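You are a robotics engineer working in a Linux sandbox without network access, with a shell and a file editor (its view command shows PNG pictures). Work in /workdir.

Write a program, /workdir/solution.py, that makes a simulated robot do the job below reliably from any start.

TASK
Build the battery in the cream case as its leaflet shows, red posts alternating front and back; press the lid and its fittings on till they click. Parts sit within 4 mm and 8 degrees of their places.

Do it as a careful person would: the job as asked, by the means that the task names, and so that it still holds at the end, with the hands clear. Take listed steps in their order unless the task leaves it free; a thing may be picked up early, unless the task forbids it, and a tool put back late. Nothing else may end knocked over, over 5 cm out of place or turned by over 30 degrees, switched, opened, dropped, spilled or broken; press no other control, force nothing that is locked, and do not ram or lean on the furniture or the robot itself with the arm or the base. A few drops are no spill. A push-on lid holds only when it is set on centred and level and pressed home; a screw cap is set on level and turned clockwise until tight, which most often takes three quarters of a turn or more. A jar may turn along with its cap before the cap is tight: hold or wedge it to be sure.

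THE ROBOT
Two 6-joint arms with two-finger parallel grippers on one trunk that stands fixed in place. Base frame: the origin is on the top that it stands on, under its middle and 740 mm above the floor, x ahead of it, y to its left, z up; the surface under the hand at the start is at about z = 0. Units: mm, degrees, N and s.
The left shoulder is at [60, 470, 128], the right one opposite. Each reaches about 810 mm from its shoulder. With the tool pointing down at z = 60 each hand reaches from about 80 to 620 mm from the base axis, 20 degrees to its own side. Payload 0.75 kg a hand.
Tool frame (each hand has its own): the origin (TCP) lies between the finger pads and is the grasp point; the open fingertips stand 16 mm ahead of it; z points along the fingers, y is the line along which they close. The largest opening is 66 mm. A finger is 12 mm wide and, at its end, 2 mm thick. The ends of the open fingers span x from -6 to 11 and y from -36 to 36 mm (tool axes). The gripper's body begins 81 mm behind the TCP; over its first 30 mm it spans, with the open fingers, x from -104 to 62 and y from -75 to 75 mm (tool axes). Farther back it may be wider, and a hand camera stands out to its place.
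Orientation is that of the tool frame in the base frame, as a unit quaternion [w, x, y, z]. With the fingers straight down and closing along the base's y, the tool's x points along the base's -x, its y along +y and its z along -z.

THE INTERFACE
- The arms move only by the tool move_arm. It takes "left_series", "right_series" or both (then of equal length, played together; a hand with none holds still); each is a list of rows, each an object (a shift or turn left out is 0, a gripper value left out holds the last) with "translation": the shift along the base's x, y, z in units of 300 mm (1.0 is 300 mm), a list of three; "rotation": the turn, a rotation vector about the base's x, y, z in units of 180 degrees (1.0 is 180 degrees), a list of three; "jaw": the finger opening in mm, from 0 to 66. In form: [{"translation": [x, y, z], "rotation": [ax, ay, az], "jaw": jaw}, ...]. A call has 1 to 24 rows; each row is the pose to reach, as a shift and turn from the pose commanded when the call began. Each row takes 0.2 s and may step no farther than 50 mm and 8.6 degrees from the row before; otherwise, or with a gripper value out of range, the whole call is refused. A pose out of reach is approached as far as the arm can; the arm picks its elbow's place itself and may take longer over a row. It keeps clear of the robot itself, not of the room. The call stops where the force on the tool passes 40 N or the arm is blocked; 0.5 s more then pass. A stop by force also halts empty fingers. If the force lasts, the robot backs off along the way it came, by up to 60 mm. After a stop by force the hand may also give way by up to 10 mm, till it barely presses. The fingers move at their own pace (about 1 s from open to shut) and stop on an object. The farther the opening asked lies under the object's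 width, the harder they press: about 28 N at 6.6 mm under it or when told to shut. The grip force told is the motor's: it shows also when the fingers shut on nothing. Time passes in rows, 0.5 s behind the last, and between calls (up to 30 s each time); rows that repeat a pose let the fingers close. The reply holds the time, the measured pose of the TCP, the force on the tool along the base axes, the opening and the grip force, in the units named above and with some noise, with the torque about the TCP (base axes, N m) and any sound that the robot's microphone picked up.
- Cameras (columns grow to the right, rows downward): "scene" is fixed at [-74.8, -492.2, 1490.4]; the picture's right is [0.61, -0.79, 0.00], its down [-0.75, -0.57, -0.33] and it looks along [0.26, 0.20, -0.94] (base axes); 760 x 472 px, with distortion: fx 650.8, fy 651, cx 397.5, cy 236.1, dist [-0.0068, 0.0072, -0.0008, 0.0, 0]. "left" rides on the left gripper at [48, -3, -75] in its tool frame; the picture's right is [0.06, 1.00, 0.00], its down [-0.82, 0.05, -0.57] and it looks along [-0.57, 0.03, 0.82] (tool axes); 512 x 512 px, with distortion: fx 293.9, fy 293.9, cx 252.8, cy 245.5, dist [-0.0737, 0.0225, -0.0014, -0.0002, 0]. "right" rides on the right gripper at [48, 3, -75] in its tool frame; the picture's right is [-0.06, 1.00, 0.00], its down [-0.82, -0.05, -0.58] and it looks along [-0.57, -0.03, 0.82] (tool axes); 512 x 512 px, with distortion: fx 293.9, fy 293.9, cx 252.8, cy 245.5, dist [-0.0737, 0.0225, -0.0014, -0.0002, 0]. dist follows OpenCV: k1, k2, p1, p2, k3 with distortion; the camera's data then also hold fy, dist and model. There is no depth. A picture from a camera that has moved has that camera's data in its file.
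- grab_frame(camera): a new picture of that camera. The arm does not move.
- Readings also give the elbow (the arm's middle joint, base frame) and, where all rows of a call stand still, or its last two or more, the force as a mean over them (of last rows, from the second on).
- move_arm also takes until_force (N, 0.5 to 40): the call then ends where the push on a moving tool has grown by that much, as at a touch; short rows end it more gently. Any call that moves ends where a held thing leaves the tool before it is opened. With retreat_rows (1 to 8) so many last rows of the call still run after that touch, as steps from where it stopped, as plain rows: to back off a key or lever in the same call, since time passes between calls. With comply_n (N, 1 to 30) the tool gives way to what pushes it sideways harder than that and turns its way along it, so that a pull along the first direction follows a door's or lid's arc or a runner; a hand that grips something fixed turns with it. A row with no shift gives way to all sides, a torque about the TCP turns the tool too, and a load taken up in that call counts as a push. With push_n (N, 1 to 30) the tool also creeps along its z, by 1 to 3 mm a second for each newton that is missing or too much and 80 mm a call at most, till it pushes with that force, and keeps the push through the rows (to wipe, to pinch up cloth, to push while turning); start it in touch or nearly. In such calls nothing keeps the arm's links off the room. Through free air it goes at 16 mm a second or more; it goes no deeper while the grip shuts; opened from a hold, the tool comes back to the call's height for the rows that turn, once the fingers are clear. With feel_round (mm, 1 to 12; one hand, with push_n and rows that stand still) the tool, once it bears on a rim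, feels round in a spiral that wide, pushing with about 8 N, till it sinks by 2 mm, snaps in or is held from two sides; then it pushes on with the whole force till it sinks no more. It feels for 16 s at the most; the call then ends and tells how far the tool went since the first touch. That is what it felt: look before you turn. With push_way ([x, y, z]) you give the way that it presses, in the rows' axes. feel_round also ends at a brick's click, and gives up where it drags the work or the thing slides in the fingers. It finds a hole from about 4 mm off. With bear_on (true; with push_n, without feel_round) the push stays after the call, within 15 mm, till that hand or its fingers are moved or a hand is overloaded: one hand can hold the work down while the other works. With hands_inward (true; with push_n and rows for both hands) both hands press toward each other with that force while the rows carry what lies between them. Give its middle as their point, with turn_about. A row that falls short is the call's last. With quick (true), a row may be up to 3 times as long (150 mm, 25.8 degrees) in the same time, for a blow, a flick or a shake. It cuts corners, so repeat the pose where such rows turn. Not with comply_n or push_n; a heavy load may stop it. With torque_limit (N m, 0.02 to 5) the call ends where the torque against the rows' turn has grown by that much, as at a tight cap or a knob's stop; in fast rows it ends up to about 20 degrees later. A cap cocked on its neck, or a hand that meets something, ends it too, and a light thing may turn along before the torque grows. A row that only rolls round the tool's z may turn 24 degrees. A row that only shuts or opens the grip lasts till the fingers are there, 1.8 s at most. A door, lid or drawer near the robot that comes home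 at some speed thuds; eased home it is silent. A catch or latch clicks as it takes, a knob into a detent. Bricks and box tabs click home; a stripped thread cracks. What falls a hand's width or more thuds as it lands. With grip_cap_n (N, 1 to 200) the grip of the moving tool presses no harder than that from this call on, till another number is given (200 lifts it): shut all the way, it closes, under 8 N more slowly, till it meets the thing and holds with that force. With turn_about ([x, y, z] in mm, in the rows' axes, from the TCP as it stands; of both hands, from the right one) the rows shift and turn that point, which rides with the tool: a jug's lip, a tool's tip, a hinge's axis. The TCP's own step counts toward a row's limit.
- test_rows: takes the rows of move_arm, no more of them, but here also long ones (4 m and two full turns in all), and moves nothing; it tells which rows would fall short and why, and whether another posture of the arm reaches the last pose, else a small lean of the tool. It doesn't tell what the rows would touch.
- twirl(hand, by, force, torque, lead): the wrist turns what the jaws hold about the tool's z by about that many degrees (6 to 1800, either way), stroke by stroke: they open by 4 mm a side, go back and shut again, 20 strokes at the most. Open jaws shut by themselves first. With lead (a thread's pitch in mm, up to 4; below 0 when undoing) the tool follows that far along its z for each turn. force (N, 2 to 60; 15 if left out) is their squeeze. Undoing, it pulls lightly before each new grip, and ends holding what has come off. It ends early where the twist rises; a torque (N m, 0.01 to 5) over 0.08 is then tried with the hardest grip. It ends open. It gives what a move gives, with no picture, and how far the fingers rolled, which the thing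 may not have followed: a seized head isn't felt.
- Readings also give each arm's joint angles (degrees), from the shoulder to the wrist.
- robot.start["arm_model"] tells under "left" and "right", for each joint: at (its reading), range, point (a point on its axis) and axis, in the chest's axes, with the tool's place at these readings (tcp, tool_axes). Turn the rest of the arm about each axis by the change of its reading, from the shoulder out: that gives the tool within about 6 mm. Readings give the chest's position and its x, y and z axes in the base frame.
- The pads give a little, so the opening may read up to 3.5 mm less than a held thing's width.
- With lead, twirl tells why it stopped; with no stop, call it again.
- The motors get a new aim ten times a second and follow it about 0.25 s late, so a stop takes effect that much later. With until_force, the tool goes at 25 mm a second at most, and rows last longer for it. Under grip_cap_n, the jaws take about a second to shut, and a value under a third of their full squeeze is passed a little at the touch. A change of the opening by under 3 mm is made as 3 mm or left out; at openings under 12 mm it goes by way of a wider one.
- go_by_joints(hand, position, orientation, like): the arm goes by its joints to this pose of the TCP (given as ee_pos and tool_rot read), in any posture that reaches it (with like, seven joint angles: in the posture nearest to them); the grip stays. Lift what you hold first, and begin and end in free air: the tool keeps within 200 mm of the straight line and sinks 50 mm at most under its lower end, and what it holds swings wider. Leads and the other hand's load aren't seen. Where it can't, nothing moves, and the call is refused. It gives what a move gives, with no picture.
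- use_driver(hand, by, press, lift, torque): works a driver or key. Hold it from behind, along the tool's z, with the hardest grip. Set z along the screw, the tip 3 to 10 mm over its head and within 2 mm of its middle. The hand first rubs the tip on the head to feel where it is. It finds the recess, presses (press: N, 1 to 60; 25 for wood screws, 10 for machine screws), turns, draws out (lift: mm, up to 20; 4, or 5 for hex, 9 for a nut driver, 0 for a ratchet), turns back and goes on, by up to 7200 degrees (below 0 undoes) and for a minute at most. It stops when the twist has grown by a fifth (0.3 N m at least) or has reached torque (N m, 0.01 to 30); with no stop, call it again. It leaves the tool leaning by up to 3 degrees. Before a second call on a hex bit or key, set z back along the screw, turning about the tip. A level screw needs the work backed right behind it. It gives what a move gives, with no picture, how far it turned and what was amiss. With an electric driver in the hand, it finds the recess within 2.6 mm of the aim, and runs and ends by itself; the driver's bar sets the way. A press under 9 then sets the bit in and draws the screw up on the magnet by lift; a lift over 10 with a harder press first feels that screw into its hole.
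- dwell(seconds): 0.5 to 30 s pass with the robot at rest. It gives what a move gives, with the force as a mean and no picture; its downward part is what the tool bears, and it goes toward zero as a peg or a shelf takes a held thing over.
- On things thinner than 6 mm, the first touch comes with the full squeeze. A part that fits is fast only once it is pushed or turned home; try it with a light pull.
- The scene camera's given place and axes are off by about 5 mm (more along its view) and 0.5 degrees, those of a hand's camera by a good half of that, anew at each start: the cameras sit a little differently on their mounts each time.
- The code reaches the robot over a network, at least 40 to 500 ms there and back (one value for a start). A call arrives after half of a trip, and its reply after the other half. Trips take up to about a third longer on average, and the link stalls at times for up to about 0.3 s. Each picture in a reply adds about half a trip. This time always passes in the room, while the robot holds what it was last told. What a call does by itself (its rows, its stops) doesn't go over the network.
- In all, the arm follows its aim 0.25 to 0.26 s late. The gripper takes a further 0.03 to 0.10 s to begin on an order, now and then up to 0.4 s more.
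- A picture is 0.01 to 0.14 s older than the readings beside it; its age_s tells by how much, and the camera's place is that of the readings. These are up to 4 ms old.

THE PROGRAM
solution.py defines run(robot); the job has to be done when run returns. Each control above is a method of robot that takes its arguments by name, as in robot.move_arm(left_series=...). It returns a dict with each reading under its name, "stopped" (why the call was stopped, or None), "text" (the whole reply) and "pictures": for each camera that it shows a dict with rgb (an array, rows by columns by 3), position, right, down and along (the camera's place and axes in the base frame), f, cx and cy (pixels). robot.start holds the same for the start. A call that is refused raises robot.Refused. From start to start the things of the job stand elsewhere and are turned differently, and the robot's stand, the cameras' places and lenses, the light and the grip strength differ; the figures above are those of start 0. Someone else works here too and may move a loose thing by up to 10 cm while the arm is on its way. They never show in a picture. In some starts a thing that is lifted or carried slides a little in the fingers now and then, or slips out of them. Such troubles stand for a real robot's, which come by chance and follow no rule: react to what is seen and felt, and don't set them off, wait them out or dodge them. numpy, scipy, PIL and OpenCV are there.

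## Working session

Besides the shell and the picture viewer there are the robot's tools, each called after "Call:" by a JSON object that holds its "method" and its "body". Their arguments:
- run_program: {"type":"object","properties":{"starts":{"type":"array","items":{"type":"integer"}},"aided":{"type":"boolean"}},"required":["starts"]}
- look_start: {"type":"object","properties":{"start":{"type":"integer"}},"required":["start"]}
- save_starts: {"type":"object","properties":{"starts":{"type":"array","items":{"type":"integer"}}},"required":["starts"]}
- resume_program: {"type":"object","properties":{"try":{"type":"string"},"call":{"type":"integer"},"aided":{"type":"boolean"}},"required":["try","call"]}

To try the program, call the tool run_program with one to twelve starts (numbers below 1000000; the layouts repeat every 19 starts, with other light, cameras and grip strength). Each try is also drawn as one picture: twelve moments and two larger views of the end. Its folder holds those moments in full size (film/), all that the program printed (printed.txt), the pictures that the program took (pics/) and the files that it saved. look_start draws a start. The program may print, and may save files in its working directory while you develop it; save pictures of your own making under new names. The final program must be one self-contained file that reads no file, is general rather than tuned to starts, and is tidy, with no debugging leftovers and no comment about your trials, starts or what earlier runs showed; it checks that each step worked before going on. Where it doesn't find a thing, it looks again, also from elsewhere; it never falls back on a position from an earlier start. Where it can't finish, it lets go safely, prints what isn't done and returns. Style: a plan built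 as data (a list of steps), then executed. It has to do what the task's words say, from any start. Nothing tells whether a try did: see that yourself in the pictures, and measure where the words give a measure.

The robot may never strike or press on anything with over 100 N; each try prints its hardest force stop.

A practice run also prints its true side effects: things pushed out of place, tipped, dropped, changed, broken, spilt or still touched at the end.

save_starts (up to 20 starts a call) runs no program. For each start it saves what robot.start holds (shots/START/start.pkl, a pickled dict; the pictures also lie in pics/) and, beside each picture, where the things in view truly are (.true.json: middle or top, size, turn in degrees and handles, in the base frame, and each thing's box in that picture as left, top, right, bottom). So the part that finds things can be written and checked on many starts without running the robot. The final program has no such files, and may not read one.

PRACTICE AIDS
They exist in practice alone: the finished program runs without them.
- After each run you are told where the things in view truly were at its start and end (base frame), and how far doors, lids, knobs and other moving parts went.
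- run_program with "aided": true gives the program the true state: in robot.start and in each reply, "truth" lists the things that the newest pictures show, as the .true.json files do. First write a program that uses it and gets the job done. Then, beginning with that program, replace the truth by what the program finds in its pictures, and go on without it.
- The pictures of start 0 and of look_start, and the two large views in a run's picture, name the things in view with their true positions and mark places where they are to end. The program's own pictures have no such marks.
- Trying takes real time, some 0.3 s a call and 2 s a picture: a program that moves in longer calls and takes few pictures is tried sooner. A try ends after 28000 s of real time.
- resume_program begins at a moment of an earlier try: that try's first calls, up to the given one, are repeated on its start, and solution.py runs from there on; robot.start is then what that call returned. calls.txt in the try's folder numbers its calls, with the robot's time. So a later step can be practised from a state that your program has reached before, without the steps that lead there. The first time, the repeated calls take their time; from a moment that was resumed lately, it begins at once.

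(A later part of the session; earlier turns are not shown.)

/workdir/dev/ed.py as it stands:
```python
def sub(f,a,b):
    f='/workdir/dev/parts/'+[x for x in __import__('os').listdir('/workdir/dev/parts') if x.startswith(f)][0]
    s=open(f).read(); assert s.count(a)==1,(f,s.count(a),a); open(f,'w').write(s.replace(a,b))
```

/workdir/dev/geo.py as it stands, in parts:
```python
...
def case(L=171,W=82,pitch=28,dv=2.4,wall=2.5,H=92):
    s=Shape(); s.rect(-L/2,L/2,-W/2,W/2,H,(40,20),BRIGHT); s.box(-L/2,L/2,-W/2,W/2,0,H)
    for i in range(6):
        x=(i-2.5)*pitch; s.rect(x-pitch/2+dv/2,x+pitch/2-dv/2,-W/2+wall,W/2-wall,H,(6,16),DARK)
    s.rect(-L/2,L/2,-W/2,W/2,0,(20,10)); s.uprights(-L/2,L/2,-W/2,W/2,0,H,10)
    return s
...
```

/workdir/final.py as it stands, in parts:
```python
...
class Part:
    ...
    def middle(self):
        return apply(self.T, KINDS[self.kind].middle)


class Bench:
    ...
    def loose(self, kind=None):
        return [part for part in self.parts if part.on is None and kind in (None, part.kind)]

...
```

```bash
cd /workdir/dev; python3 - <<'E'
from ed import sub
sub('p8',"""        tops = [(*bench.case.middle[:2], 115 if bench.lid.on else 92)] * on_case
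        tops += [(*lid.middle[:2], 27) for lid in bench.loose('lid') if on_case and whole and not lid.lost]
""","""        tops = [(*bench.case.middle[:2], 115 if bench.lid.on else 92)] if on_case else []
        tops += [(*lid.middle[:2], 27) for lid in bench.loose('lid') if on_case and whole and not lid.lost]
""")
E
cat parts/p7*.py
```

```text
# ---------------------------------------------------------------- picking and seating

HOME = {'left': pose(pointing(-20), (300, 400, 300)), 'right': pose(pointing(15), (330, -400, 270))}


class Slipped(Trouble):
    """The held part has left the fingers."""


class Plan:
    """A grip for a part: by which arm, the tool's pose in the part's frame, and what speaks against it.
    A fallen pack is taken by another hold at first, and turns between the pads from that."""

    def __init__(self, arm, grip, hold, cost):
        self.arm, self.grip, self.hold, self.first, self.cost = arm, grip, hold, hold, cost

    @property
    def rights(self):
        return self.first is not self.hold

    def arcs(self, T):
        """The joint angles by which the pack that lies at T is tipped up on its foot, and those that swing it upright."""
        first, last = self.first @ pose(p=PADS), self.hold @ pose(p=PADS)
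        tools = [tipped(T, np.interp(share, (0, 1), (tilt_of(T), 20)), -2 * share) @ between(first, last, share) @ pose(p=-PADS)
                 for share in np.linspace(0, 1, 15)[1:]]
        return [self.arm.model.joints(tool) for tool in tools], self.arm.straight(tools[-1], tipped(T) @ self.hold, 9)


class Hands:
    """Moves parts about without touching anything else."""

    def __init__(self, bench):
        self.bench = bench
        self.held = self.plan = self.origin = self.in_hand = None
        self.held_score, self.patience = 0., 0

    def load_of(self, arm):
        return (self.held.kind, self.in_hand) if self.held and self.plan.arm is arm else ()

    def moving_points(self, width, kind=None, in_hand=None):
        points = hand_points(width)
        if kind is not None:
            load = apply(in_hand, KINDS[kind].points)
            points = np.vstack([points, np.c_[load, np.full(len(load), 4)]])
        return points

    def least_room(self, arm, path, points, obstacles):
        return min(min(room(points, arm.model.tool(q), obstacles).min(), arm.elbow_room(q)) for q in path)

    def is_free(self, arm, path, points, obstacles):
        return self.least_room(arm, path, points, obstacles) > 0

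    def travel_height(self, kind=None, in_hand=None):
        return self.bench.ceiling(self.held) + (16 if kind is None else max(np.linalg.norm(in_hand[:3, 3]) - 25 * (kind == 'pack'), 16))

    def raised(self, arm, T, height):
        """The pose lifted to a height and, where that is out of reach or near a wall, shifted into the arm's easy range."""
        up = shifted(T, z=max(height - T[2, 3], 0))
        outward = (up[:3, 3] - SHOULDER[arm.hand]) * (1, 1, 0)
        radius = np.linalg.norm(outward)
        for far in range(0, 210, 15):
            for turn in (180, 0, 50, -50, 130, -130, 90, -90)[:1 + 7 * bool(far)]:
                goal = shifted(up, *rz(np.radians(turn)) @ outward * far / radius)
                if np.hypot(*(goal[:3, 3] - SHOULDER[arm.hand])[:2]) > 205:
                    q = arm.model.joints(goal)
                    if q[2] > np.radians(57) and arm.elbow_room(q) > 8 and room(OPEN_HAND, goal, self.bench.fixtures).min() > 6:
                        return goal
        return up

    def travel(self, arm, T, jaw=None):
        """Goes through free air to T: directly, by a higher way or by way of the arm's home."""
        other = self.bench.other(arm)
        if apart(other.tool, HOME[other.hand])[0] > 40:
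            self.park(other)
        load = self.load_of(arm)
        points, obstacles = self.moving_points(max(arm.width, jaw or 0), *load), self.bench.obstacles(self.held)
        goal, home = arm.model.joints(T), arm.model.joints(HOME[arm.hand])
        high = [arm.model.joints(self.raised(arm, A, max(arm.tool[2, 3], T[2, 3]) + 50)) for A in (arm.tool, T)]
        middle = [np.r_[(arm.q[0] + goal[0]) / 2, home[1:5], q[5]] for q in (arm.q, goal)]
        by_home, best = [np.r_[home[:5], q[5]] for q in (arm.q, goal)], None
        for stops in ([], high, middle, [high[0], *middle, high[1]], by_home, [high[0], *by_home, high[1]]):
            stops = [arm.q, *stops, goal]
            path = [q for a, b in zip(stops, stops[1:]) for q in arm.split(a, b)]
            least = self.least_room(arm, path, points, obstacles)
            if best is None or least > best[0]:
                best = least, path
            if least > min(5, self.least_room(arm, [arm.q, goal], points, obstacles) - 1):
                break
        arrived = best[0] > -4 and arm.follow(best[1], jaw)
        if load:
            self.check_held()
        if not arrived:
            note('  travel', best[0], arm.reply['text'][-300:])
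            raise Trouble('no free way for the %s arm' % arm.hand)

    def rise(self, arm, straight=35):
        """Lifts the hand, and what it holds, straight up and then out of the way. An outstretched arm with a load
        turns its shoulder before its elbow, since their friction together would be taken for a push."""
        load = self.load_of(arm)
        height = self.travel_height(*load)
        clear = min(arm.tool[2, 3] + straight, height)
        for _ in range(5):
            if arm.tool[2, 3] < height - 15:
                gap = max(clear - arm.tool[2, 3], 0)
                plumb = shifted(arm.tool, z=gap)
                up = plumb if load and abs(plumb[2, 1]) < .15 and from_trunk(plumb) > 24 else backed(arm.tool, gap)
                lift, away = arm.straight(arm.tool, up, 15), arm.straight(up, self.raised(arm, up, height))
                if lift[-1][2] < np.radians(36 + 17 * arm.load):
                    away = [np.r_[away[-1][0], away[-1][1] - .01, lift[-1][2], away[-1][3:]], away[-1]]
                arm.follow(lift + away)
            if load:
                self.check_held()
        if arm.tool[2, 3] < height - 30:
            raise Trouble('the %s hand is stuck' % arm.hand)
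        if arm.adrift:
            before = arm.tool #dev
            arm.anchor(forward(arm.hand, arm.aim))
            note('  anchor jump', tw(inv(before) @ arm.tool), arm.reply['time'])

    def park(self, arm):
        self.rise(arm)
        points = self.moving_points(arm.width)
        goal = arm.model.joints(HOME[arm.hand])
        path = arm.split(arm.q, goal)
        if not self.is_free(arm, path, points, self.bench.obstacles()):
            path = arm.split(arm.q, np.r_[goal[:5], arm.q[5]])
            path += arm.split(path[-1], goal)
        arm.follow(path)

    def stance(self, arm, T, width, obstacles):
        """What speaks against having the tool at T: a strained posture or little room."""
        cost = strain(arm, T)
        if np.isfinite(cost):
            points = hand_points(width)
            left = room(points, T, obstacles)
            cost += np.inf if min(left.min(), from_trunk(T)) < 0 else (1 - left[points[:, 2] < -5].min() / 12).clip(0) ** 2 * 2
            cost += max(17 - from_trunk(T), 0) / 5
        return cost + strain(arm, shifted(T, z=35)) / 3 if np.isfinite(cost) else cost

    def way_in(self, arm, T, height, gap=35):
        up = backed(T, gap)
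        top = self.raised(arm, up, height)
        return top, arm.straight(top, up, 25), arm.straight(up, T, 12)

    def grips(self, arm, part, grips, rest=UPRIGHT):
        """All grips that this arm could take of a part where it lies so as to set it down resting thus, the best first."""
        obstacles, plans = self.bench.obstacles(part), []
        for grip in grips:
            for hold, cost in (item for item in grip.holds if min(tilt_of(rest @ item[0]), tilt_of(part.T @ item[0])) > 125):
                cost += self.stance(arm, part.T @ hold, grip.opening + 2, obstacles)
                cost += sum(np.allclose(hold, tried) for tried in part.tried) ** 2 / 2
                if np.isfinite(cost):
                    plans.append(Plan(arm, grip, hold, cost + .1 * abs(arm.model.joints(part.T @ hold)[5] - arm.q[5])))
        return sorted(plans, key=lambda plan: plan.cost)

    def can_go(self, arm, T, width, kind, in_hand, obstacles, gap=35):
        """Whether the way down to T and back is free, with and without the part."""
        top, upper, lower = self.way_in(arm, T, self.travel_height(kind, in_hand), gap)
        return (np.isfinite(strain(arm, top))
                and self.is_free(arm, lower, hand_points(width), obstacles)
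                and self.is_free(arm, [arm.model.joints(top)] + upper, self.moving_points(width, kind, in_hand), obstacles)
                and (from_trunk(T) > 28 or arm.allows(arm.split(arm.q, upper[0]) + upper + lower)))

    def seatings(self, arm, part, in_hand, width, step):
        """The turns in which a held part could go to its seat, the best first. With a pack, the fingertips dip into its cell."""
        base, dip, found = self.bench.base(step), 14 if part.kind == 'pack' else 1.2, []
        obstacles = [(shape, shifted(T, z=-dip * (shape is base.shape)), span) for shape, T, span in self.bench.obstacles(part)]
        for turn in KINDS[part.kind].turns:
            seat = step.seat @ place(yaw=turn)
            T = base.T @ seat @ inv(in_hand)
            cost = self.stance(arm, T, min(width + 7, 62), obstacles) + strain(arm, shifted(T, z=step.depth + 10)) / 3
            if np.isfinite(cost):
                under_camera = apply(inv(base.T) @ T, (65, 0, 0))
                found.append((cost + max(abs(under_camera[0]) - 70, 0) / 25 + max(abs(under_camera[1]) - 40, 0) / 50, seat))
        return sorted(found, key=lambda item: item[0])

    def plan_for_seat(self, part, step):
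        """The best grip by which the right arm can both lift the part and seat it."""
        arm, options = self.bench.right, []
        for plan in self.grips(arm, part, KINDS[part.kind].grips)[:12]:
            for cost, seat in self.seatings(arm, part, inv(plan.hold), plan.grip.width, step)[:1]:
                options.append((plan.cost + cost, plan, seat))
        for _, plan, seat in sorted(options, key=lambda item: item[0]):
            if self.can_go(arm, part.T @ plan.hold, plan.grip.opening, part.kind, inv(plan.hold), self.bench.obstacles(part)):
                return plan
        return None

    def see_held(self, arm, view, mm=.7, degrees=.8, margin=.06):
        """Finds the held part between the fingers anew; it may have slid or turned there. A new pose has to
        fit the picture better than the known one by the margin. A small part's turn is judged only where no
        margin is needed, before a plain background; elsewhere a round part is taken to slide only up or down."""
        self.check_held()
        shape, guess, plumb = self.held.shape, arm.tool @ self.in_hand, KINDS[self.held.kind].round and margin
        pads = inv(self.in_hand) @ pose(ry(np.arctan2(-arm.tool[2, 0], -arm.tool[2, 2])), PADS)
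        others, turns = self.bench.neighbours(guess, [view], self.held), arm.load or not margin
        known = refine([view], shape, guess, spread(.03, .03), others, widths=(1,))
        fit = refine([view], shape, guess, carried(spread((.15 if plumb else mm, mm, mm), degrees if turns else .2), pads), others)
        good = max(.5, self.held_score - .12)
        for pitch in (0, -14, 14, -28, 28) if self.held.kind == 'pack' else (0,):
            if fit.score < good:
                start = guess @ pads @ pose(ry(np.radians(pitch))) @ inv(pads)
                doubt = carried(spread((.15 if plumb else 4, 1, 5), (2, 7, 2) if turns else .2), pads)
                wider = locate([view], shape, start, doubt, others, good + .05)
                fit = wider if wider.score > fit.score + .08 else fit
        if fit.score > max(.3, known.score + margin):
            note('  held %.2f -> %.2f' % (known.score, fit.score), tw(inv(arm.tool) @ fit.T @ inv(self.in_hand)))
            self.in_hand, self.held_score = inv(arm.tool) @ fit.T, fit.score
        self.held.T = arm.tool @ self.in_hand
        return fit

    def landings(self, arm, part, in_hand, width, rest):
        """Poses on bare mat, within the reach of this arm and the right one, in which the part could be set down."""
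        kind, obstacles = KINDS[part.kind], self.bench.obstacles(part)
        radius = np.hypot(*apply(rest, kind.points)[:, :2].T).max()
        ring = np.array([(r * np.cos(a), r * np.sin(a), 8, 14) for r in np.linspace(0, radius, 5) for a in np.arange(0, 6.2, .3)])
        spots = self.bench.spots[(self.bench.spots[:, 2] > radius + 5) & (self.bench.spots[:, 1] < self.bench.tape), :2]
        awkward = np.max([abs(np.hypot(*(spots - SHOULDER[hand][:2]).T) - 350) for hand in (arm.hand, 'right')], 0)
        awkward += .15 * np.hypot(*(spots - part.T[:2, 3]).T)
        chosen, found, parts = [], [], [other.solid for other in self.bench.known(part) + [self.bench.case]]
        for spot in spots[np.argsort(awkward)]:
            if len(chosen) < 24 and all(np.hypot(*(spot - other)) > 30 for other in chosen) and room(ring, place(*spot), parts).min() > 0:
                chosen.append(spot)
                poses = [place(*spot, 0, yaw) @ rest for yaw in range(0, 360, 30)]
                costs = [self.stance(arm, T @ inv(in_hand), width, obstacles) for T in poses]
                found += [(costs[i], poses[i]) for i in np.argsort(costs)[:1 if kind.round and rest is UPRIGHT else 12]]
        return sorted((item for item in found if np.isfinite(item[0])), key=lambda item: item[0])

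    def rightings(self, arm, part):
        """The ways to take a fallen pack by its straps from above and tip it upright."""
        lies, obstacles, found = part.T, self.bench.obstacles(part), []
        part.T = upright = tipped(lies)
        plans, part.T = self.grips(arm, part, KINDS['pack'].grips), lies
        for plan in plans:
            turns = [(upright @ plan.hold)[:3, :3] @ ry(np.radians(lean)) for lean in range(-40, 41, 10)]
            tools = [pose(R, apply(lies, (0, 0, 85)) - R @ PADS) for R in turns]
            costs = [self.stance(arm, T, 68, obstacles) + (180 - tilt_of(T)) ** 2 / 400 + max(112 - tilt_of(inv(lies) @ T), 0) ** 2 / 50
                     if tilt_of(inv(lies) @ T) > 88 else np.inf for T in tools]
            T = tools[np.argmin(costs)]
            plan.first, plan.cost = inv(lies) @ T, plan.cost + min(costs)
            if (np.isfinite(plan.cost) and self.can_go(arm, T, 66, None, None, obstacles)
                    and all(self.is_free(arm, arc[1:], hand_points(60), obstacles) for arc in plan.arcs(lies))):
                found.append(plan)
        return found

    def takings(self, part, rest=UPRIGHT):
        """All ways in which either arm could take a part, the best first."""
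        kind = KINDS[part.kind]
        plans = [plan for arm in (self.bench.right, self.bench.left)
                 for plan in (self.rightings(arm, part) if part.on_face else self.grips(arm, part, kind.grips + kind.spare_grips, rest))]
        return sorted(plans, key=lambda plan: plan.cost)

    def plan_relay(self, part, step, away_from=None, rests=(UPRIGHT,)):
        """A grip by either arm and a landing, in the first of these rests, where the right arm can take the part
< truncated lines 256-265 >
...rt, inv(plan.hold), plan.grip.opening + 2, rest)[:60]:
                    cost += 0 if away_from is None else 1e3 / np.linalg.norm(part.middle - away_from.middle)
                    options += [(cost + after.cost, part.T) for after in self.grips(self.bench.right, part, grips, *later[:1])[:1]]
            for _, part.T in sorted(options, key=lambda item: item[0])[:8]:
                if free(part.T) and (step is None or go_on(part, step)):
                    landing, part.T = part.T, origin
                    return functools.partial(self.relay, part, plan, landing)
            part.T = origin
        return None

    def plan_turning(self, part, step):
        """A relay of a small fallen part to a place and a rest from which it can be stood up; if need be, it is
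        first moved as it lies."""
        kind, origin = KINDS[part.kind], part.T
        for (moved, turned), turn in itertools.product(((0, 1), (1, 0), (1, 1)), kind.turns if kind.small and tilt_of(origin) > 45 else ()):
            part.T = origin @ place(yaw=turn)
            relay = self.plan_relay(part, step, rests=[shifted(part.T, *-part.middle[:2])] * moved + kind.falls[:turned] + [UPRIGHT])
            if relay:
                return relay
        part.T = origin
        return None

    def slides(self, part):
        """The rows of poses by which a fallen pack could slide freely to a bare place, the shortest first."""
        origin, others, body = part.T, self.bench.obstacles(part)[1:], np.c_[KINDS['pack'].points, np.full(len(KINDS['pack'].points), 4)]
        flat = place(yaw=yaw_of(tipped(origin))) @ lying(ry, -90 * np.sign(origin[2, 0]), 13.5, 52)
        middle, least = part.middle, room(body, origin, others).clip(None, 0) - 1
        moves = itertools.product((0, 35, 65, 100, 140, 185), range(0, 360, 30), (0, -35, 35, -70, 70))
        for far, way, turn in sorted((move for move in moves if move[0] or not move[1]), key=lambda move: move[0] + abs(move[2]))[1:]:
            goal = place(*(middle + rz(np.radians(way)) @ (far, 0, 0))[:2], 0, turn) @ flat
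            poses = [between(origin, goal, share) for share in np.linspace(0, 1, (far + abs(turn)) // 10 + 1)[1:]]
            swept = np.vstack([apply(T, body[:, :3]) for T in (poses[::-3] if middle[2] < 16 else poses[-1:])])
            swept = swept[part.shape.distance(apply(inv(origin), swept)) > 12]
            if all((room(body, T, others) > least).all() for T in poses[::-1]) and self.bench.is_bare(swept):
                yield poses

    def plan_tow(self, part, step):
        """A grip at its posts by which a fallen pack is slid to where it can be stood up, or at least nearer."""
        origin, others, options = part.T, self.bench.obstacles(part), []
        plans = [plan for arm in (self.bench.right, self.bench.left) for plan in self.grips(arm, part, TOWING * bool(part.on_face), origin)[:10]
                 if self.can_go(arm, origin @ plan.hold, plan.grip.opening, None, None, others)]
        for poses in self.slides(part) if plans else ():
            part.T = poses[-1]
            gain = np.subtract(*(np.linalg.norm(apply(T, (0, 0, 52)) - SHOULDER['right']) for T in (origin, part.T)))
            after, part.T = [plan.cost for plan in self.takings(part)] + [50 - gain / 10] * bool(gain > 60), origin
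            costs = [plan.cost + self.stance(plan.arm, poses[-1] @ plan.hold, plan.grip.opening, others) for plan in plans if after]
            for cost, plan in sorted(zip(costs, plans), key=lambda item: item[0])[:3]:
                path, width = [plan.arm.model.joints(T @ plan.hold) for T in poses], plan.grip.opening
                if (np.isfinite(cost) and self.is_free(plan.arm, path, hand_points(width), others)
                        and self.can_go(plan.arm, poses[-1] @ plan.hold, width, None, None, others)):
                    options.append((cost + after[0] + len(poses) / 4, plan, poses))
                    break
            if sum(option[0] < 25 for option in options) == 6:
                break
        return functools.partial(self.tow, part, *min(options, key=lambda item: item[0])[1:]) if options else None

    def strokes(self, arm, part, way, far):
        """The pairs of poses between which the shut fingers could slide a part that far, the best first. A link is
        drawn by a corner of the fingertips in its leading hole; other parts are pushed from behind."""
        hand, others, found, by_hole = hand_points(0), self.bench.obstacles(part), [], part.kind == 'link' and tilt_of(part.T) < 20
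        hole = apply(part.T, (np.copysign(14, part.T[:3, 0] @ (way + (.1, 0, 0))), 0, 8))
        x, y, z = part.middle
        for yaw, lean, roll in itertools.product(range(0, 360, 15), (-35, -22, 0, 22, 35), range(-30, 31, 15)):
            R = pointing(yaw_of(part.T) + yaw, lean) @ rx(np.radians(roll))
            if by_hole:
                A = pose(R, hole - R @ (TIPS - (3 * np.sign(R[2, 0]), 0, 0)))
            else:
                A = pose(R, (x, y, max(3, (z - 9) * part.on_face) + abs(R[2, :2]) @ (5.75, 2)) - R @ TIPS)
                while (gap := room(hand, A, [part.solid]).min()) < 2:
                    A = shifted(A, *(gap - 4) * way)
            B, cost = shifted(A, *way * (far + 5)), self.stance(arm, A, 0, others) + 9 * (by_hole and not lean)
            if np.isfinite(cost):
                found.append((cost + self.stance(arm, B, 0, others) + (abs(lean) + abs(roll)) / 30, A, B))
        return [(A, B) for cost, A, B in sorted(found, key=lambda item: item[0]) if np.isfinite(cost)]

    def plan_push(self, part, step):
        """A stroke of the shut fingers that slides a part out of a corner without setting it rolling."""
        arms, origin, others, options = (self.bench.right, self.bench.left), part.T, self.bench.obstacles(part), []
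        body = np.c_[KINDS[step.kind].points, np.full(len(KINDS[step.kind].points), 1.5)]
        least = room(body, shifted(origin, z=5), others).clip(None, 0) - .1
        axes = origin[:3, 2 * (KINDS[part.kind].round and tilt_of(origin) > 45):3].T
        for way in (side * np.r_[axis[:2], 0] / np.hypot(*axis[:2]) for axis in axes if abs(axis[2]) < .6 for side in (-1, 1)):
            for far in (30, 45, 60, 85, 110):
                if any((room(body, shifted(origin, *way * mm + (0, 0, 5)), others) < least).any() for mm in range(12, far + 8, 5)):
                    break
                part.T = shifted(origin, *way * far)
                after = [plan.cost for plan in self.takings(part, part.T if KINDS[part.kind].small else UPRIGHT)]
                after += [20 + plan.cost for arm in arms for plan in self.grips(arm, part, TOWING * bool(part.on_face), part.T)]
                options += [(cost + far / 30, way, far) for cost in after[:1] if part.middle[0] > 20 and part.middle[1] < self.bench.tape]
                part.T = origin
        for (_, way, far), arm in itertools.product(sorted(options, key=lambda item: item[0]), arms):
            for A, B in self.strokes(arm, part, way, far)[:10]:
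                if self.is_free(arm, arm.straight(A, B, 10), hand_points(0), others) and all(self.can_go(arm, T, 0, None, None, others) for T in (A, B)):
                    return functools.partial(self.push, arm, part, A, B)
        return None

    def plan_clearing(self, part, step):
        """A relay of the loose neighbour that keeps the fingers from this part."""
        for other in sorted(self.bench.loose(), key=lambda other: np.inf if other.lost else np.linalg.norm(other.middle - part.middle))[1:5]:
            if other is not self.bench.case and not other.lost:
                other.lost = True
                helps = any(planner(part, step) for planner in (self.plan_for_seat, self.plan_relay, self.plan_tow, self.plan_push))
                other.lost = False
                relay = helps and self.plan_relay(other, None, part)
                if relay:
                    return relay
        return None

    def plan_remedy(self, parts, step):
        """The simplest move after which one of these parts is easier to take."""
        for planner, part in itertools.product((self.plan_relay, self.plan_turning, self.plan_tow, self.plan_push, self.plan_clearing), parts):
            self.patience = 30
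            if remedy := planner(part, step):
                return remedy
        return None

    def reach(self, part, plan):
        """Brings the open fingers down round a part, looking on the way where it is."""
        arm, views, seen = plan.arm, [], False
        part.tried.append(plan.hold)
        top, upper, lower = self.way_in(arm, part.T @ plan.first, self.travel_height())
        self.travel(arm, top, plan.grip.opening)
        if not arm.allows(upper + lower):
            part.tried += [plan.hold] * 3
            raise Trouble('the %s arm cannot get down to the %s' % (arm.hand, part.kind))
        for gap, pace in ((39.5, 30), (1.5, 12)):
            views.append(arm.look())
            seen = self.bench.confirm(part, views, 2 if seen else 5)
            T = part.T @ shifted(plan.first, z=5 * part.on_face)
            if gap < 20:
                arm.settle(backed(T, 20), PADS, 1.6, 3)
            if not arm.line(backed(T, gap), pace) or (arm.tool[2, 3] > T[2, 3] + gap + 6 and arm.reply[arm.hand + '_wrist_force'][2] > 12):
                part.tried.append(plan.hold)
                raise Trouble('something is in the way of the fingers')
        arm.settle(part.T @ plan.first, PADS)
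        self.bench.confirm(part, views[1:] * bool(part.on_face) + [arm.look()], 1.5)

    def pick(self, part, plan):
        arm, grip = plan.arm, plan.grip
        self.reach(part, plan)
        self.in_hand = inv(arm.tool) @ part.T
        width = arm.jaws(0, 11 if plan.rights else 200)
        if not .82 * grip.width - 1.5 < width < grip.width + 2.5 + 3 * plan.rights:
            arm.jaws(grip.opening)
            self.bench.lose(part)
            raise Trouble('the fingers shut to %.0f mm on the %s' % (width, part.kind))
        self.held, self.plan, self.origin = part, plan, part.T
        for arc in plan.arcs(part.T) if plan.rights else ():
            arm.follow(arc, free=False)
            self.in_hand = inv(plan.hold)
            self.check_held()
            arm.look(2) #dev
            arm.jaws(0)
        self.in_hand[1, 3], self.held_score, arm.load = inv(plan.hold)[1, 3], 0., KINDS[part.kind].load
        self.rise(arm)
        self.see_held(arm, arm.look(2), 1.2, (2, 2 if arm.load else .8, 2), 0)

    def check_held(self):
        part, arm = self.held, self.plan.arm
        if 'left the tool' in arm.reply['text']:
            arm.send([arm.aim] * 6, 0)
        if arm.width < .6 * self.plan.grip.width:
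            part.T, part.lost, self.held, arm.load = arm.tool @ self.in_hand, True, None, 0.
            raise Slipped('the %s slipped out of the fingers' % part.kind)

    def release(self, arm, width):
        self.held.T = arm.tool @ self.in_hand
        self.held, arm.load = None, 0.
        arm.jaws(width)
        self.rise(arm)

    def free_landing(self, wanted):
        """The wanted landing or, where the hand has no room there as the part is now held, one a little askew or
        elsewhere; at the worst, one where the part is let go as it hangs."""
        arm, part, kind, width = self.plan.arm, self.held, KINDS[self.held.kind], self.plan.grip.opening
        hanging, slip = pose(pointing() @ self.in_hand[:3, :3]), self.plan.hold @ self.in_hand
        askew = [shifted(T @ slip, z=kind.lowest(T) - kind.lowest(T @ slip)) for T in wanted if apart(slip, UPRIGHT)[1] < 7]
        rests = kind.falls[0] if wanted and tilt_of(wanted[0]) > 45 else UPRIGHT, shifted(hanging, z=-kind.lowest(hanging))
        others = (T for rest in rests for _, T in self.landings(arm, part, shifted(self.in_hand, z=3), width + 2, rest)[:20])
        for landing in itertools.chain(wanted, askew, others):
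            T = shifted(landing @ inv(self.in_hand), z=5)
            if np.isfinite(strain(arm, T)) and self.can_go(arm, T, width, part.kind, self.in_hand, self.bench.obstacles(part)):
                note('  landing', not wanted or landing is not wanted[0], tw(landing))
                return landing
        raise Trouble('there is no room to set the %s down' % part.kind)

    def set_down(self, *wanted):
        arm, part, landing = self.plan.arm, self.held, self.free_landing(wanted)
        for _ in range(3):
            self.travel(arm, self.way_in(arm, landing @ inv(self.in_hand), self.travel_height(part.kind, self.in_hand))[0])
            self.see_held(arm, arm.look(2))
            before, landing = landing, self.free_landing([landing])
            if landing is before:
                break
        if not all(arm.line(backed(landing @ inv(self.in_hand), gap), 25) for gap in (35, 15)):
            raise Trouble('something is in the way of the %s' % part.kind)
        self.see_held(arm, arm.look(2))
        arm.line(shifted(landing @ inv(self.in_hand), z=-1.5), 6, free=False)
        self.release(arm, self.plan.grip.opening)
        self.bench.ground()
        self.bench.confirm(part, [arm.look()], 3)

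    def relay(self, part, plan, landing):
        note('  relay', part.kind, tw(part.T), plan.arm.hand, plan.grip.width, round(tilt_of(plan.hold)), tw(landing))
        self.pick(part, plan)
        self.set_down(landing)

    def tow(self, part, plan, poses):
        arm = plan.arm
        note('  tow', tw(part.T), arm.hand, plan.grip.width, round(tilt_of(plan.hold)), round(tilt_of(part.T @ plan.hold)), tw(poses[-1]))
        self.reach(part, plan)
        arm.jaws(0)
        arm.follow([arm.model.joints(T @ plan.hold) for T in poses], free=False)
        arm.look() #dev
        part.T = arm.tool @ inv(plan.hold)
        arm.jaws(plan.grip.opening)
        self.rise(arm)
        self.bench.confirm(part, [arm.look()], 9)

    def push(self, arm, part, A, B):
        note('  push', part.kind, tw(part.T), A[:3, 3], B[:3, 3], tilt_of(A))
        self.travel(arm, self.way_in(arm, A, self.travel_height())[0], 40)
        before = part.T
        self.bench.confirm(part, [arm.look()], 3)
        A, B = (shifted(T, *(part.T - before)[:2, 3]) for T in (A, B))
        arm.jaws(0)
        for T in (backed(A, 35), shifted(A, z=6)):
            if not arm.line(T, 15):
                raise Trouble('something is in the way of the fingers')
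            arm.settle(T, TIPS)
        arm.sink(TIPS, 6)
        arm.look() #dev
        arm.line(B, 6, free=False)
        arm.look() #dev
        self.rise(arm)
        arm.jaws(40)
        part.T = shifted(part.T, *.85 * (B - A)[:2, 3])
        self.bench.confirm(part, [arm.look()], 9)

    def put_back(self):
        """Sets the held part down where it stood or, if that was no firm stand, on a bare spot."""
        self.rise(self.plan.arm)
        self.set_down(*[self.origin] * bool(tilt_of(self.origin) < 3 and self.origin[2, 3] < 20))
```

Call:
{"method": "run_program", "body": {"starts": [134,137,122,123,125,130], "aided": true}}

```text
start 134: the program ran to its end; ended at 1248 s after 917 calls; force stops 0; side effects: none; picture: runs/049_start134/film.png
truly, at the start (base frame, mm): empty battery case middle [303.0, -92.0, 46.0], turned -88.0 degrees; plate pack middle [269.0, 170.0, 60.0], turned -87.0 degrees; plate pack middle [477.0, 61.0, 52.0], turned 176.0 degrees; plate pack middle [131.0, -44.0, 52.0], turned -66.0 degrees; plate pack middle [194.0, 285.0, 52.0], turned 21.0 degrees; plate pack middle [98.0, 188.0, 52.0], turned -84.0 degrees; plate pack middle [66.0, 80.0, 52.0], turned -119.0 degrees; cell link middle [406.0, -257.0, 5.0], turned 60.0 degrees; cell link middle [539.0, -408.0, 5.0], turned 94.0 degrees; cell link middle [235.0, -404.0, 5.0], turned 83.0 degrees; cell link middle [338.0, -435.0, 5.0], turned 134.0 degrees; cell link middle [333.0, -356.0, 5.0], turned -28.0 degrees; terminal pillar middle [54.0, -198.0, 20.0], turned -62.0 degrees; terminal pillar middle [281.0, -514.0, 20.0], turned -72.0 degrees; blue battery lid middle [435.0, -103.0, 20.0], turned -82.0 degrees; yellow vent strip middle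 [20.0, -282.0, 10.0], turned -38.0 degrees
truly, at the end (base frame, mm): empty battery case middle [303.0, -92.0, 46.0], turned -87.0 degrees; plate pack middle [304.0, -106.0, 57.0], turned 92.0 degrees; plate pack middle [307.0, -162.0, 57.0], turned 93.0 degrees; plate pack middle [302.0, -79.0, 57.0], turned -88.0 degrees; blue battery lid middle [303.0, -92.0, 108.0], turned -87.0 degrees; yellow vent strip middle [310.0, -50.0, 129.0], turned 93.0 degrees; yellow vent strip middle [314.0, -134.0, 129.0], turned -87.0 degrees; green charge eye middle [278.0, -107.0, 127.0], turned -42.0 degrees; red post cap middle [278.0, -23.0, 127.0], turned 136.0 degrees; black post cap middle [285.0, -163.0, 127.0], turned -119.0 degrees; refilled battery middle [298.0, 480.0, 58.0], turned -90.0 degrees; red terminal boot middle [343.0, 350.0, 15.0], turned -90.0 degrees; brass thumb nut middle [284.0, 350.0, 6.0], turned -90.0 degrees; black terminal boot middle [343.0, 294.0, 15.0], turned -90.0 degrees; terminal spacer middle [230.0, 350.0, 5.0], turned -90.0 degrees; brass thumb nut middle [284.0, 294.0, 6.0], turned -90.0 degrees
The battery is built.

start 137: the program ran to its end; ended at 2444 s after 1649 calls; force stops 0; side effects: none; picture: runs/049_start137/film.png
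truly, at the start (base frame, mm): empty battery case middle [241.0, -109.0, 46.0], turned 93.0 degrees; plate pack middle [240.0, 232.0, 52.0], turned -95.0 degrees; plate pack middle [180.0, 176.0, 56.0], turned 114.0 degrees; plate pack middle [464.0, 109.0, 52.0], turned -5.0 degrees; plate pack middle [509.0, 209.0, 52.0], turned 59.0 degrees; plate pack middle [154.0, 29.0, 52.0], turned -44.0 degrees; plate pack middle [371.0, 60.0, 60.0], turned -90.0 degrees; cell link middle [125.0, -64.0, 5.0], turned 79.0 degrees; cell link middle [87.0, -160.0, 5.0], turned 63.0 degrees; cell link middle [393.0, -543.0, 5.0], turned 119.0 degrees; cell link middle [333.0, -497.0, 5.0], turned -27.0 degrees; cell link middle [64.0, -345.0, 5.0], turned 42.0 degrees; terminal pillar middle [185.0, -369.0, 20.0], turned -127.0 degrees; terminal pillar middle [116.0, -360.0, 20.0], turned 177.0 degrees; blue battery lid middle [393.0, -108.0, 20.0], turned -63.0 degrees; yellow vent strip middle [318.0, -258.0, 10.0], turned 175.0 degrees
truly, at the end (base frame, mm): empty battery case middle [241.0, -104.0, 46.0], turned 91.0 degrees; plate pack middle [242.0, -34.0, 57.0], turned -89.0 degrees; plate pack middle [242.0, -90.0, 57.0], turned -90.0 degrees; plate pack middle [191.0, 67.0, 37.0], turned 151.0 degrees; plate pack middle [242.0, -146.0, 57.0], turned -89.0 degrees; plate pack middle [242.0, -175.0, 57.0], turned 91.0 degrees; plate pack middle [240.0, -118.0, 57.0], turned 90.0 degrees; cell link middle [263.0, -132.0, 98.0], turned 91.0 degrees; cell link middle [220.0, -48.0, 97.0], turned -88.0 degrees; cell link middle [219.0, -104.0, 98.0], turned 90.0 degrees; cell link middle [220.0, -161.0, 98.0], turned -90.0 degrees; cell link middle [264.0, -75.0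, 97.0], turned 90.0 degrees; terminal pillar middle [263.0, -34.0, 113.0], turned 106.0 degrees; terminal pillar middle [263.0, -174.0, 113.0], turned 26.0 degrees; blue battery lid middle [479.0, -89.0, 20.0], turned -91.0 degrees; yellow vent strip middle [318.0, -258.0, 10.0], turned 175.0 degrees
Stopped: no lid can be gripped where it lies. Not done: lid, charge eye, vent strip at the + end, vent strip at the - end, red cap, black cap.

start 122: the program ran to its end; ended at 1362 s after 966 calls; force stops 0; side effects: none; picture: runs/049_start122/film.png
truly, at the start (base frame, mm): empty battery case middle [276.0, -132.0, 46.0], turned -92.0 degrees; plate pack middle [136.0, 219.0, 52.0], turned -20.0 degrees; plate pack middle [494.0, 175.0, 52.0], turned -24.0 degrees; plate pack middle [101.0, -78.0, 52.0], turned 19.0 degrees; plate pack middle [371.0, 184.0, 60.0], turned -90.0 degrees; plate pack middle [481.0, 80.0, 52.0], turned 170.0 degrees; plate pack middle [371.0, 60.0, 60.0], turned -90.0 degrees; cell link middle [381.0, -231.0, 5.0], turned 177.0 degrees; cell link middle [371.0, -402.0, 5.0], turned 113.0 degrees; cell link middle [489.0, -362.0, 5.0], turned -26.0 degrees; cell link middle [288.0, -481.0, 5.0], turned -88.0 degrees; cell link middle [189.0, -57.0, 5.0], turned -41.0 degrees; terminal pillar middle [110.0, -160.0, 20.0], turned -180.0 degrees; terminal pillar middle [242.0, 3.0, 20.0], turned -21.0 degrees; blue battery lid middle [456.0, -85.0, 20.0], turned -92.0 degrees; yellow vent strip middle [22.0, -269.0, 10.0], turned -159.0 degrees
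truly, at the end (base frame, mm): empty battery case middle [276.0, -132.0, 46.0], turned -91.0 degrees; plate pack middle [276.0, -90.0, 57.0], turned 89.0 degrees; plate pack middle [274.0, -202.0, 57.0], turned 89.0 degrees; plate pack middle [277.0, -61.0, 57.0], turned -91.0 degrees; plate pack middle [275.0, -174.0, 57.0], turned -91.0 degrees; plate pack middle [277.0, -118.0, 57.0], turned -91.0 degrees; cell link middle [255.0, -103.0, 98.0], turned 89.0 degrees; terminal pillar middle [252.0, -200.0, 113.0], turned -86.0 degrees; terminal pillar middle [256.0, -60.0, 113.0], turned 159.0 degrees; blue battery lid middle [276.0, -132.0, 108.0], turned -91.0 degrees; yellow vent strip middle [286.0, -90.0, 129.0], turned 88.0 degrees; yellow vent strip middle [284.0, -174.0, 129.0], turned 89.0 degrees; green charge eye middle [250.0, -145.0, 127.0], turned 18.0 degrees; red post cap middle [256.0, -62.0, 127.0], turned 44.0 degrees; black post cap middle [252.0, -202.0, 127.0], turned -88.0 degrees; refilled battery middle [298.0, 480.0, 58.0], turned -90.0 degrees
The battery is built.

start 123: the program ran to its end; ended at 1088 s after 960 calls; force stops 0; side effects: none; picture: runs/049_start123/film.png
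truly, at the start (base frame, mm): empty battery case middle [273.0, -110.0, 46.0], turned -90.0 degrees; plate pack middle [106.0, 186.0, 52.0], turned -139.0 degrees; plate pack middle [181.0, 112.0, 56.0], turned 102.0 degrees; plate pack middle [232.0, 242.0, 52.0], turned -80.0 degrees; plate pack middle [396.0, 249.0, 56.0], turned -179.0 degrees; plate pack middle [453.0, 170.0, 52.0], turned -174.0 degrees; plate pack middle [175.0, -56.0, 52.0], turned -47.0 degrees; cell link middle [371.0, -309.0, 5.0], turned -118.0 degrees; cell link middle [259.0, -420.0, 5.0], turned -89.0 degrees; cell link middle [449.0, -393.0, 5.0], turned 8.0 degrees; cell link middle [175.0, -405.0, 5.0], turned 32.0 degrees; cell link middle [231.0, -516.0, 5.0], turned 41.0 degrees; terminal pillar middle [449.0, -327.0, 20.0], turned 87.0 degrees; terminal pillar middle [200.0, -351.0, 20.0], turned 155.0 degrees; blue battery lid middle [411.0, -115.0, 20.0], turned 85.0 degrees; yellow vent strip middle [283.0, -267.0, 10.0], turned -136.0 degrees
truly, at the end (base frame, mm): empty battery case middle [274.0, -109.0, 46.0], turned -90.0 degrees; plate pack middle [273.0, -152.0, 57.0], turned -90.0 degrees; plate pack middle [274.0, -95.0, 57.0], turned -90.0 degrees; plate pack middle [274.0, -123.0, 57.0], turned 90.0 degrees; plate pack middle [274.0, -179.0, 57.0], turned 90.0 degrees; plate pack middle [275.0, -67.0, 57.0], turned 90.0 degrees; plate pack middle [274.0, -40.0, 57.0], turned -90.0 degrees; cell link middle [296.0, -165.0, 98.0], turned 90.0 degrees; cell link middle [297.0, -108.0, 98.0], turned 90.0 degrees; cell link middle [252.0, -82.0, 98.0], turned 90.0 degrees; cell link middle [252.0, -137.0, 98.0], turned -90.0 degrees; cell link middle [296.0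, -53.0, 98.0], turned -90.0 degrees; terminal pillar middle [252.0, -179.0, 113.0], turned 147.0 degrees; terminal pillar middle [252.0, -39.0, 113.0], turned -23.0 degrees; blue battery lid middle [274.0, -109.0, 108.0], turned -90.0 degrees; yellow vent strip middle [283.0, -151.0, 129.0], turned 90.0 degrees
The battery is built.

start 125: the program ran to its end; ended at 1230 s after 1079 calls; force stops 0; side effects: none; picture: runs/049_start125/film.png
truly, at the start (base frame, mm): empty battery case middle [295.0, -135.0, 46.0], turned 112.0 degrees; plate pack middle [192.0, -53.0, 52.0], turned 4.0 degrees; plate pack middle [214.0, 287.0, 19.0], turned 81.0 degrees; plate pack middle [91.0, 47.0, 56.0], turned 108.0 degrees; plate pack middle [457.0, 24.0, 52.0], turned 107.0 degrees; plate pack middle [229.0, 128.0, 60.0], turned 91.0 degrees; plate pack middle [436.0, 141.0, 52.0], turned 41.0 degrees; cell link middle [416.0, -429.0, 5.0], turned -104.0 degrees; cell link middle [361.0, -363.0, 5.0], turned 179.0 degrees; cell link middle [284.0, -413.0, 5.0], turned 127.0 degrees; cell link middle [230.0, -406.0, 5.0], turned -91.0 degrees; cell link middle [532.0, -311.0, 5.0], turned 18.0 degrees; terminal pillar middle [346.0, -313.0, 20.0], turned -180.0 degrees; terminal pillar middle [141.0, -273.0, 20.0], turned -116.0 degrees; blue battery lid middle [440.0, -106.0, 20.0], turned -89.0 degrees; yellow vent strip middle [231.0, -321.0, 10.0], turned -42.0 degrees
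truly, at the end (base frame, mm): empty battery case middle [295.0, -135.0, 46.0], turned 112.0 degrees; plate pack middle [269.0, -69.0, 57.0], turned -69.0 degrees; plate pack middle [279.0, -96.0, 57.0], turned 112.0 degrees; plate pack middle [290.0, -122.0, 57.0], turned -68.0 degrees; blue battery lid middle [295.0, -135.0, 108.0], turned 112.0 degrees; yellow vent strip middle [303.0, -177.0, 129.0], turned -68.0 degrees; yellow vent strip middle [271.0, -99.0, 129.0], turned -68.0 degrees; green charge eye middle [314.0, -112.0, 127.0], turned 42.0 degrees; red post cap middle [342.0, -191.0, 127.0], turned -2.0 degrees; black post cap middle [289.0, -62.0, 127.0], turned 87.0 degrees; refilled battery middle [298.0, 480.0, 58.0], turned -90.0 degrees; red terminal boot middle [343.0, 350.0, 15.0], turned -90.0 degrees; brass thumb nut middle [284.0, 350.0, 6.0], turned -90.0 degrees; black terminal boot middle [343.0, 294.0, 15.0], turned -90.0 degrees; terminal spacer middle [230.0, 350.0, 5.0], turned -90.0 degrees; brass thumb nut middle [284.0, 294.0, 6.0], turned -90.0 degrees
The battery is built.

start 130: the program ran to its end; ended at 1168 s after 969 calls; force stops 0; side effects: none; picture: runs/049_start130/film.png
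truly, at the start (base frame, mm): empty battery case middle [267.0, -149.0, 46.0], turned -88.0 degrees; plate pack middle [202.0, 203.0, 56.0], turned 25.0 degrees; plate pack middle [133.0, 62.0, 56.0], turned 108.0 degrees; plate pack middle [121.0, -183.0, 52.0], turned 126.0 degrees; plate pack middle [46.0, 174.0, 52.0], turned 37.0 degrees; plate pack middle [45.0, -97.0, 52.0], turned -72.0 degrees; plate pack middle [518.0, 114.0, 52.0], turned 106.0 degrees; cell link middle [237.0, -480.0, 5.0], turned -13.0 degrees; cell link middle [538.0, -456.0, 5.0], turned 30.0 degrees; cell link middle [188.0, -346.0, 5.0], turned 15.0 degrees; cell link middle [85.0, -22.0, 5.0], turned -90.0 degrees; cell link middle [272.0, -303.0, 5.0], turned -82.0 degrees; terminal pillar middle [243.0, -542.0, 20.0], turned 115.0 degrees; terminal pillar middle [292.0, -416.0, 20.0], turned -115.0 degrees; blue battery lid middle [395.0, -218.0, 20.0], turned -104.0 degrees; yellow vent strip middle [369.0, -358.0, 10.0], turned -11.0 degrees
truly, at the end (base frame, mm): empty battery case middle [268.0, -149.0, 46.0], turned -88.0 degrees; plate pack middle [269.0, -163.0, 57.0], turned 92.0 degrees; plate pack middle [265.0, -79.0, 57.0], turned -88.0 degrees; plate pack middle [268.0, -135.0, 57.0], turned -88.0 degrees; cell link middle [290.0, -148.0, 98.0], turned -88.0 degrees; cell link middle [245.0, -122.0, 98.0], turned -88.0 degrees; cell link middle [288.0, -92.0, 98.0], turned 92.0 degrees; cell link middle [247.0, -177.0, 98.0], turned -88.0 degrees; blue battery lid middle [268.0, -149.0, 108.0], turned -88.0 degrees; yellow vent strip middle [278.0, -191.0, 129.0], turned -88.0 degrees; yellow vent strip middle [275.0, -107.0, 129.0], turned -88.0 degrees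; green charge eye middle [242.0, -164.0, 127.0], turned -30.0 degrees; red post cap middle [243.0, -80.0, 127.0], turned -15.0 degrees; black post cap middle [248.0, -220.0, 127.0], turned -81.0 degrees; refilled battery middle [248.0, 430.0, 58.0], turned -90.0 degrees; red terminal boot middle [293.0, 300.0, 15.0], turned -90.0 degrees
The battery is built.
```

```bash
cd /workdir/dev; python3 m4.py 049 | cut -c1-220; cat n.sh; grep -n "TROUBLE\|STEP\|inspect\|direct\|relay\|tow\|push" ../runs/049_start137/printed.txt | cut -c1-200 | head -90
```

```text
== 049_start122 53 cpu {'snap': 6} relays 5 push 0 sunk 24 lowered 19
    395  583 TROUBLE pack in cell 4 the pack slipped out of the fingers
    655  944 TROUBLE pillar on cell 1 the pillar slipped out of the fingers
   stop 394 in row 7 (right hand): the held thing left the tool; the commanded  [139, -18, 197] [78, 26, 0, 60, 6, 101, -161]
   stop 654 in row 5 (right hand): the held thing left the tool; the commanded  [103, -159, 98] [80, -4, 0, 120, 3, 62, 140]
== 049_start123 65 cpu {'snap': 6} relays 7 push 0 sunk 23 lowered 20
    560  658 TROUBLE link from cell 2 to 3 the link is not where it was
    609  708 TROUBLE link from cell 4 to 5 the right arm cannot get down to the link
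    619  717 TROUBLE link from cell 4 to 5 something is in the way of the fingers
== 049_start125 121 cpu {'snap': 6} relays 6 push 0 sunk 21 lowered 19
    410  543 TROUBLE pack in cell 6 the pack is not where it was
    626  693 TROUBLE link from cell 1 to 2 the link is not where it was
== 049_start130 98 cpu {'snap': 6} relays 8 push 0 sunk 20 lowered 19
    371  455 TROUBLE pack in cell 6 the pack slipped out of the fingers
    665  798 TROUBLE pillar on cell 6 the pillar slipped out of the fingers
   stop 370 in row 6 (left hand): the held thing left the tool; the commanded p [497, 135, 187] [32, 28, 0, 60, 17, 76, 134]
   stop 664 in row 7 (right hand): the held thing left the tool; the commanded  [292, -412, 148] [13, -20, 0, 126, 1, 74, -75]
== 049_start134 51 cpu {'snap': 6} relays 6 push 0 sunk 22 lowered 19
== 049_start137 484 cpu {} relays 15 push 2 sunk 27 lowered 12
    230  325 TROUBLE pack in cell 5 the pack slipped out of the fingers
    356  509 TROUBLE pack in cell 2 the pack slipped out of the fingers
    435  634 TROUBLE pack in cell 2 the pack cannot be seated as it is held
    486  721 TROUBLE pack in cell 2 the pack cannot be seated as it is held
    550  814 TROUBLE pack in cell 2 the pack cannot be seated as it is held
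    617  916 TROUBLE pack in cell 2 the pack cannot be seated as it is held
    665  988 TROUBLE pack in cell 2 the pack cannot be seated as it is held
    712 1058 TROUBLE pack in cell 2 the right hand has met something
    713 1060 TROUBLE pack in cell 2 the pack slipped out of the fingers
    796 1195 TROUBLE pack in cell 2 the pack slipped out of the fingers
    936 1406 TROUBLE pack in cell 4 something is in the way of the fingers
   1015 1515 TROUBLE pack in cell 6 the pack is not where it was
   1143 1700 TROUBLE link from cell 3 to 4 the link is not where it was
   1450 2113 TROUBLE lid no lid can be gripped where it lies
   1546 2262 TROUBLE lid no lid can be gripped where it lies
   1645 2404 TROUBLE lid no lid can be gripped where it lies
   stop 229 in row 6 (left hand): the held thing left the tool; the commanded p [181, 179, 199] [72, -8, 0, 105, -8, 83, 8]
   stop 307 in row 1 (right hand): the held thing left the tool; the commanded  [237, -65, 197] [68, 25, 0, 62, -4, 104, 151]
   stop 355 in row 5 (right hand): the held thing left the tool; the commanded  [159, 10, 170] [77, 26, 0, 65, 3, 87, -11]
   stop 712 in row 4 (right hand): the held thing left the tool; the commanded  [246, -161, 206] [50, -14, 0, 113, 20, 60, 134]
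   stop 788 in row 14 (right hand): the held thing left the tool; the commanded [248, -149, 238] [63, 13, 0, 73, -6, 109, 144]
awk -v a=$2 -v b=$3 '$1>=a && $1<=b' /workdir/runs/$1/notes.txt | grep -v "${4:-find\|base}" | sed 's/  */ /g' | cut -c1-150
```

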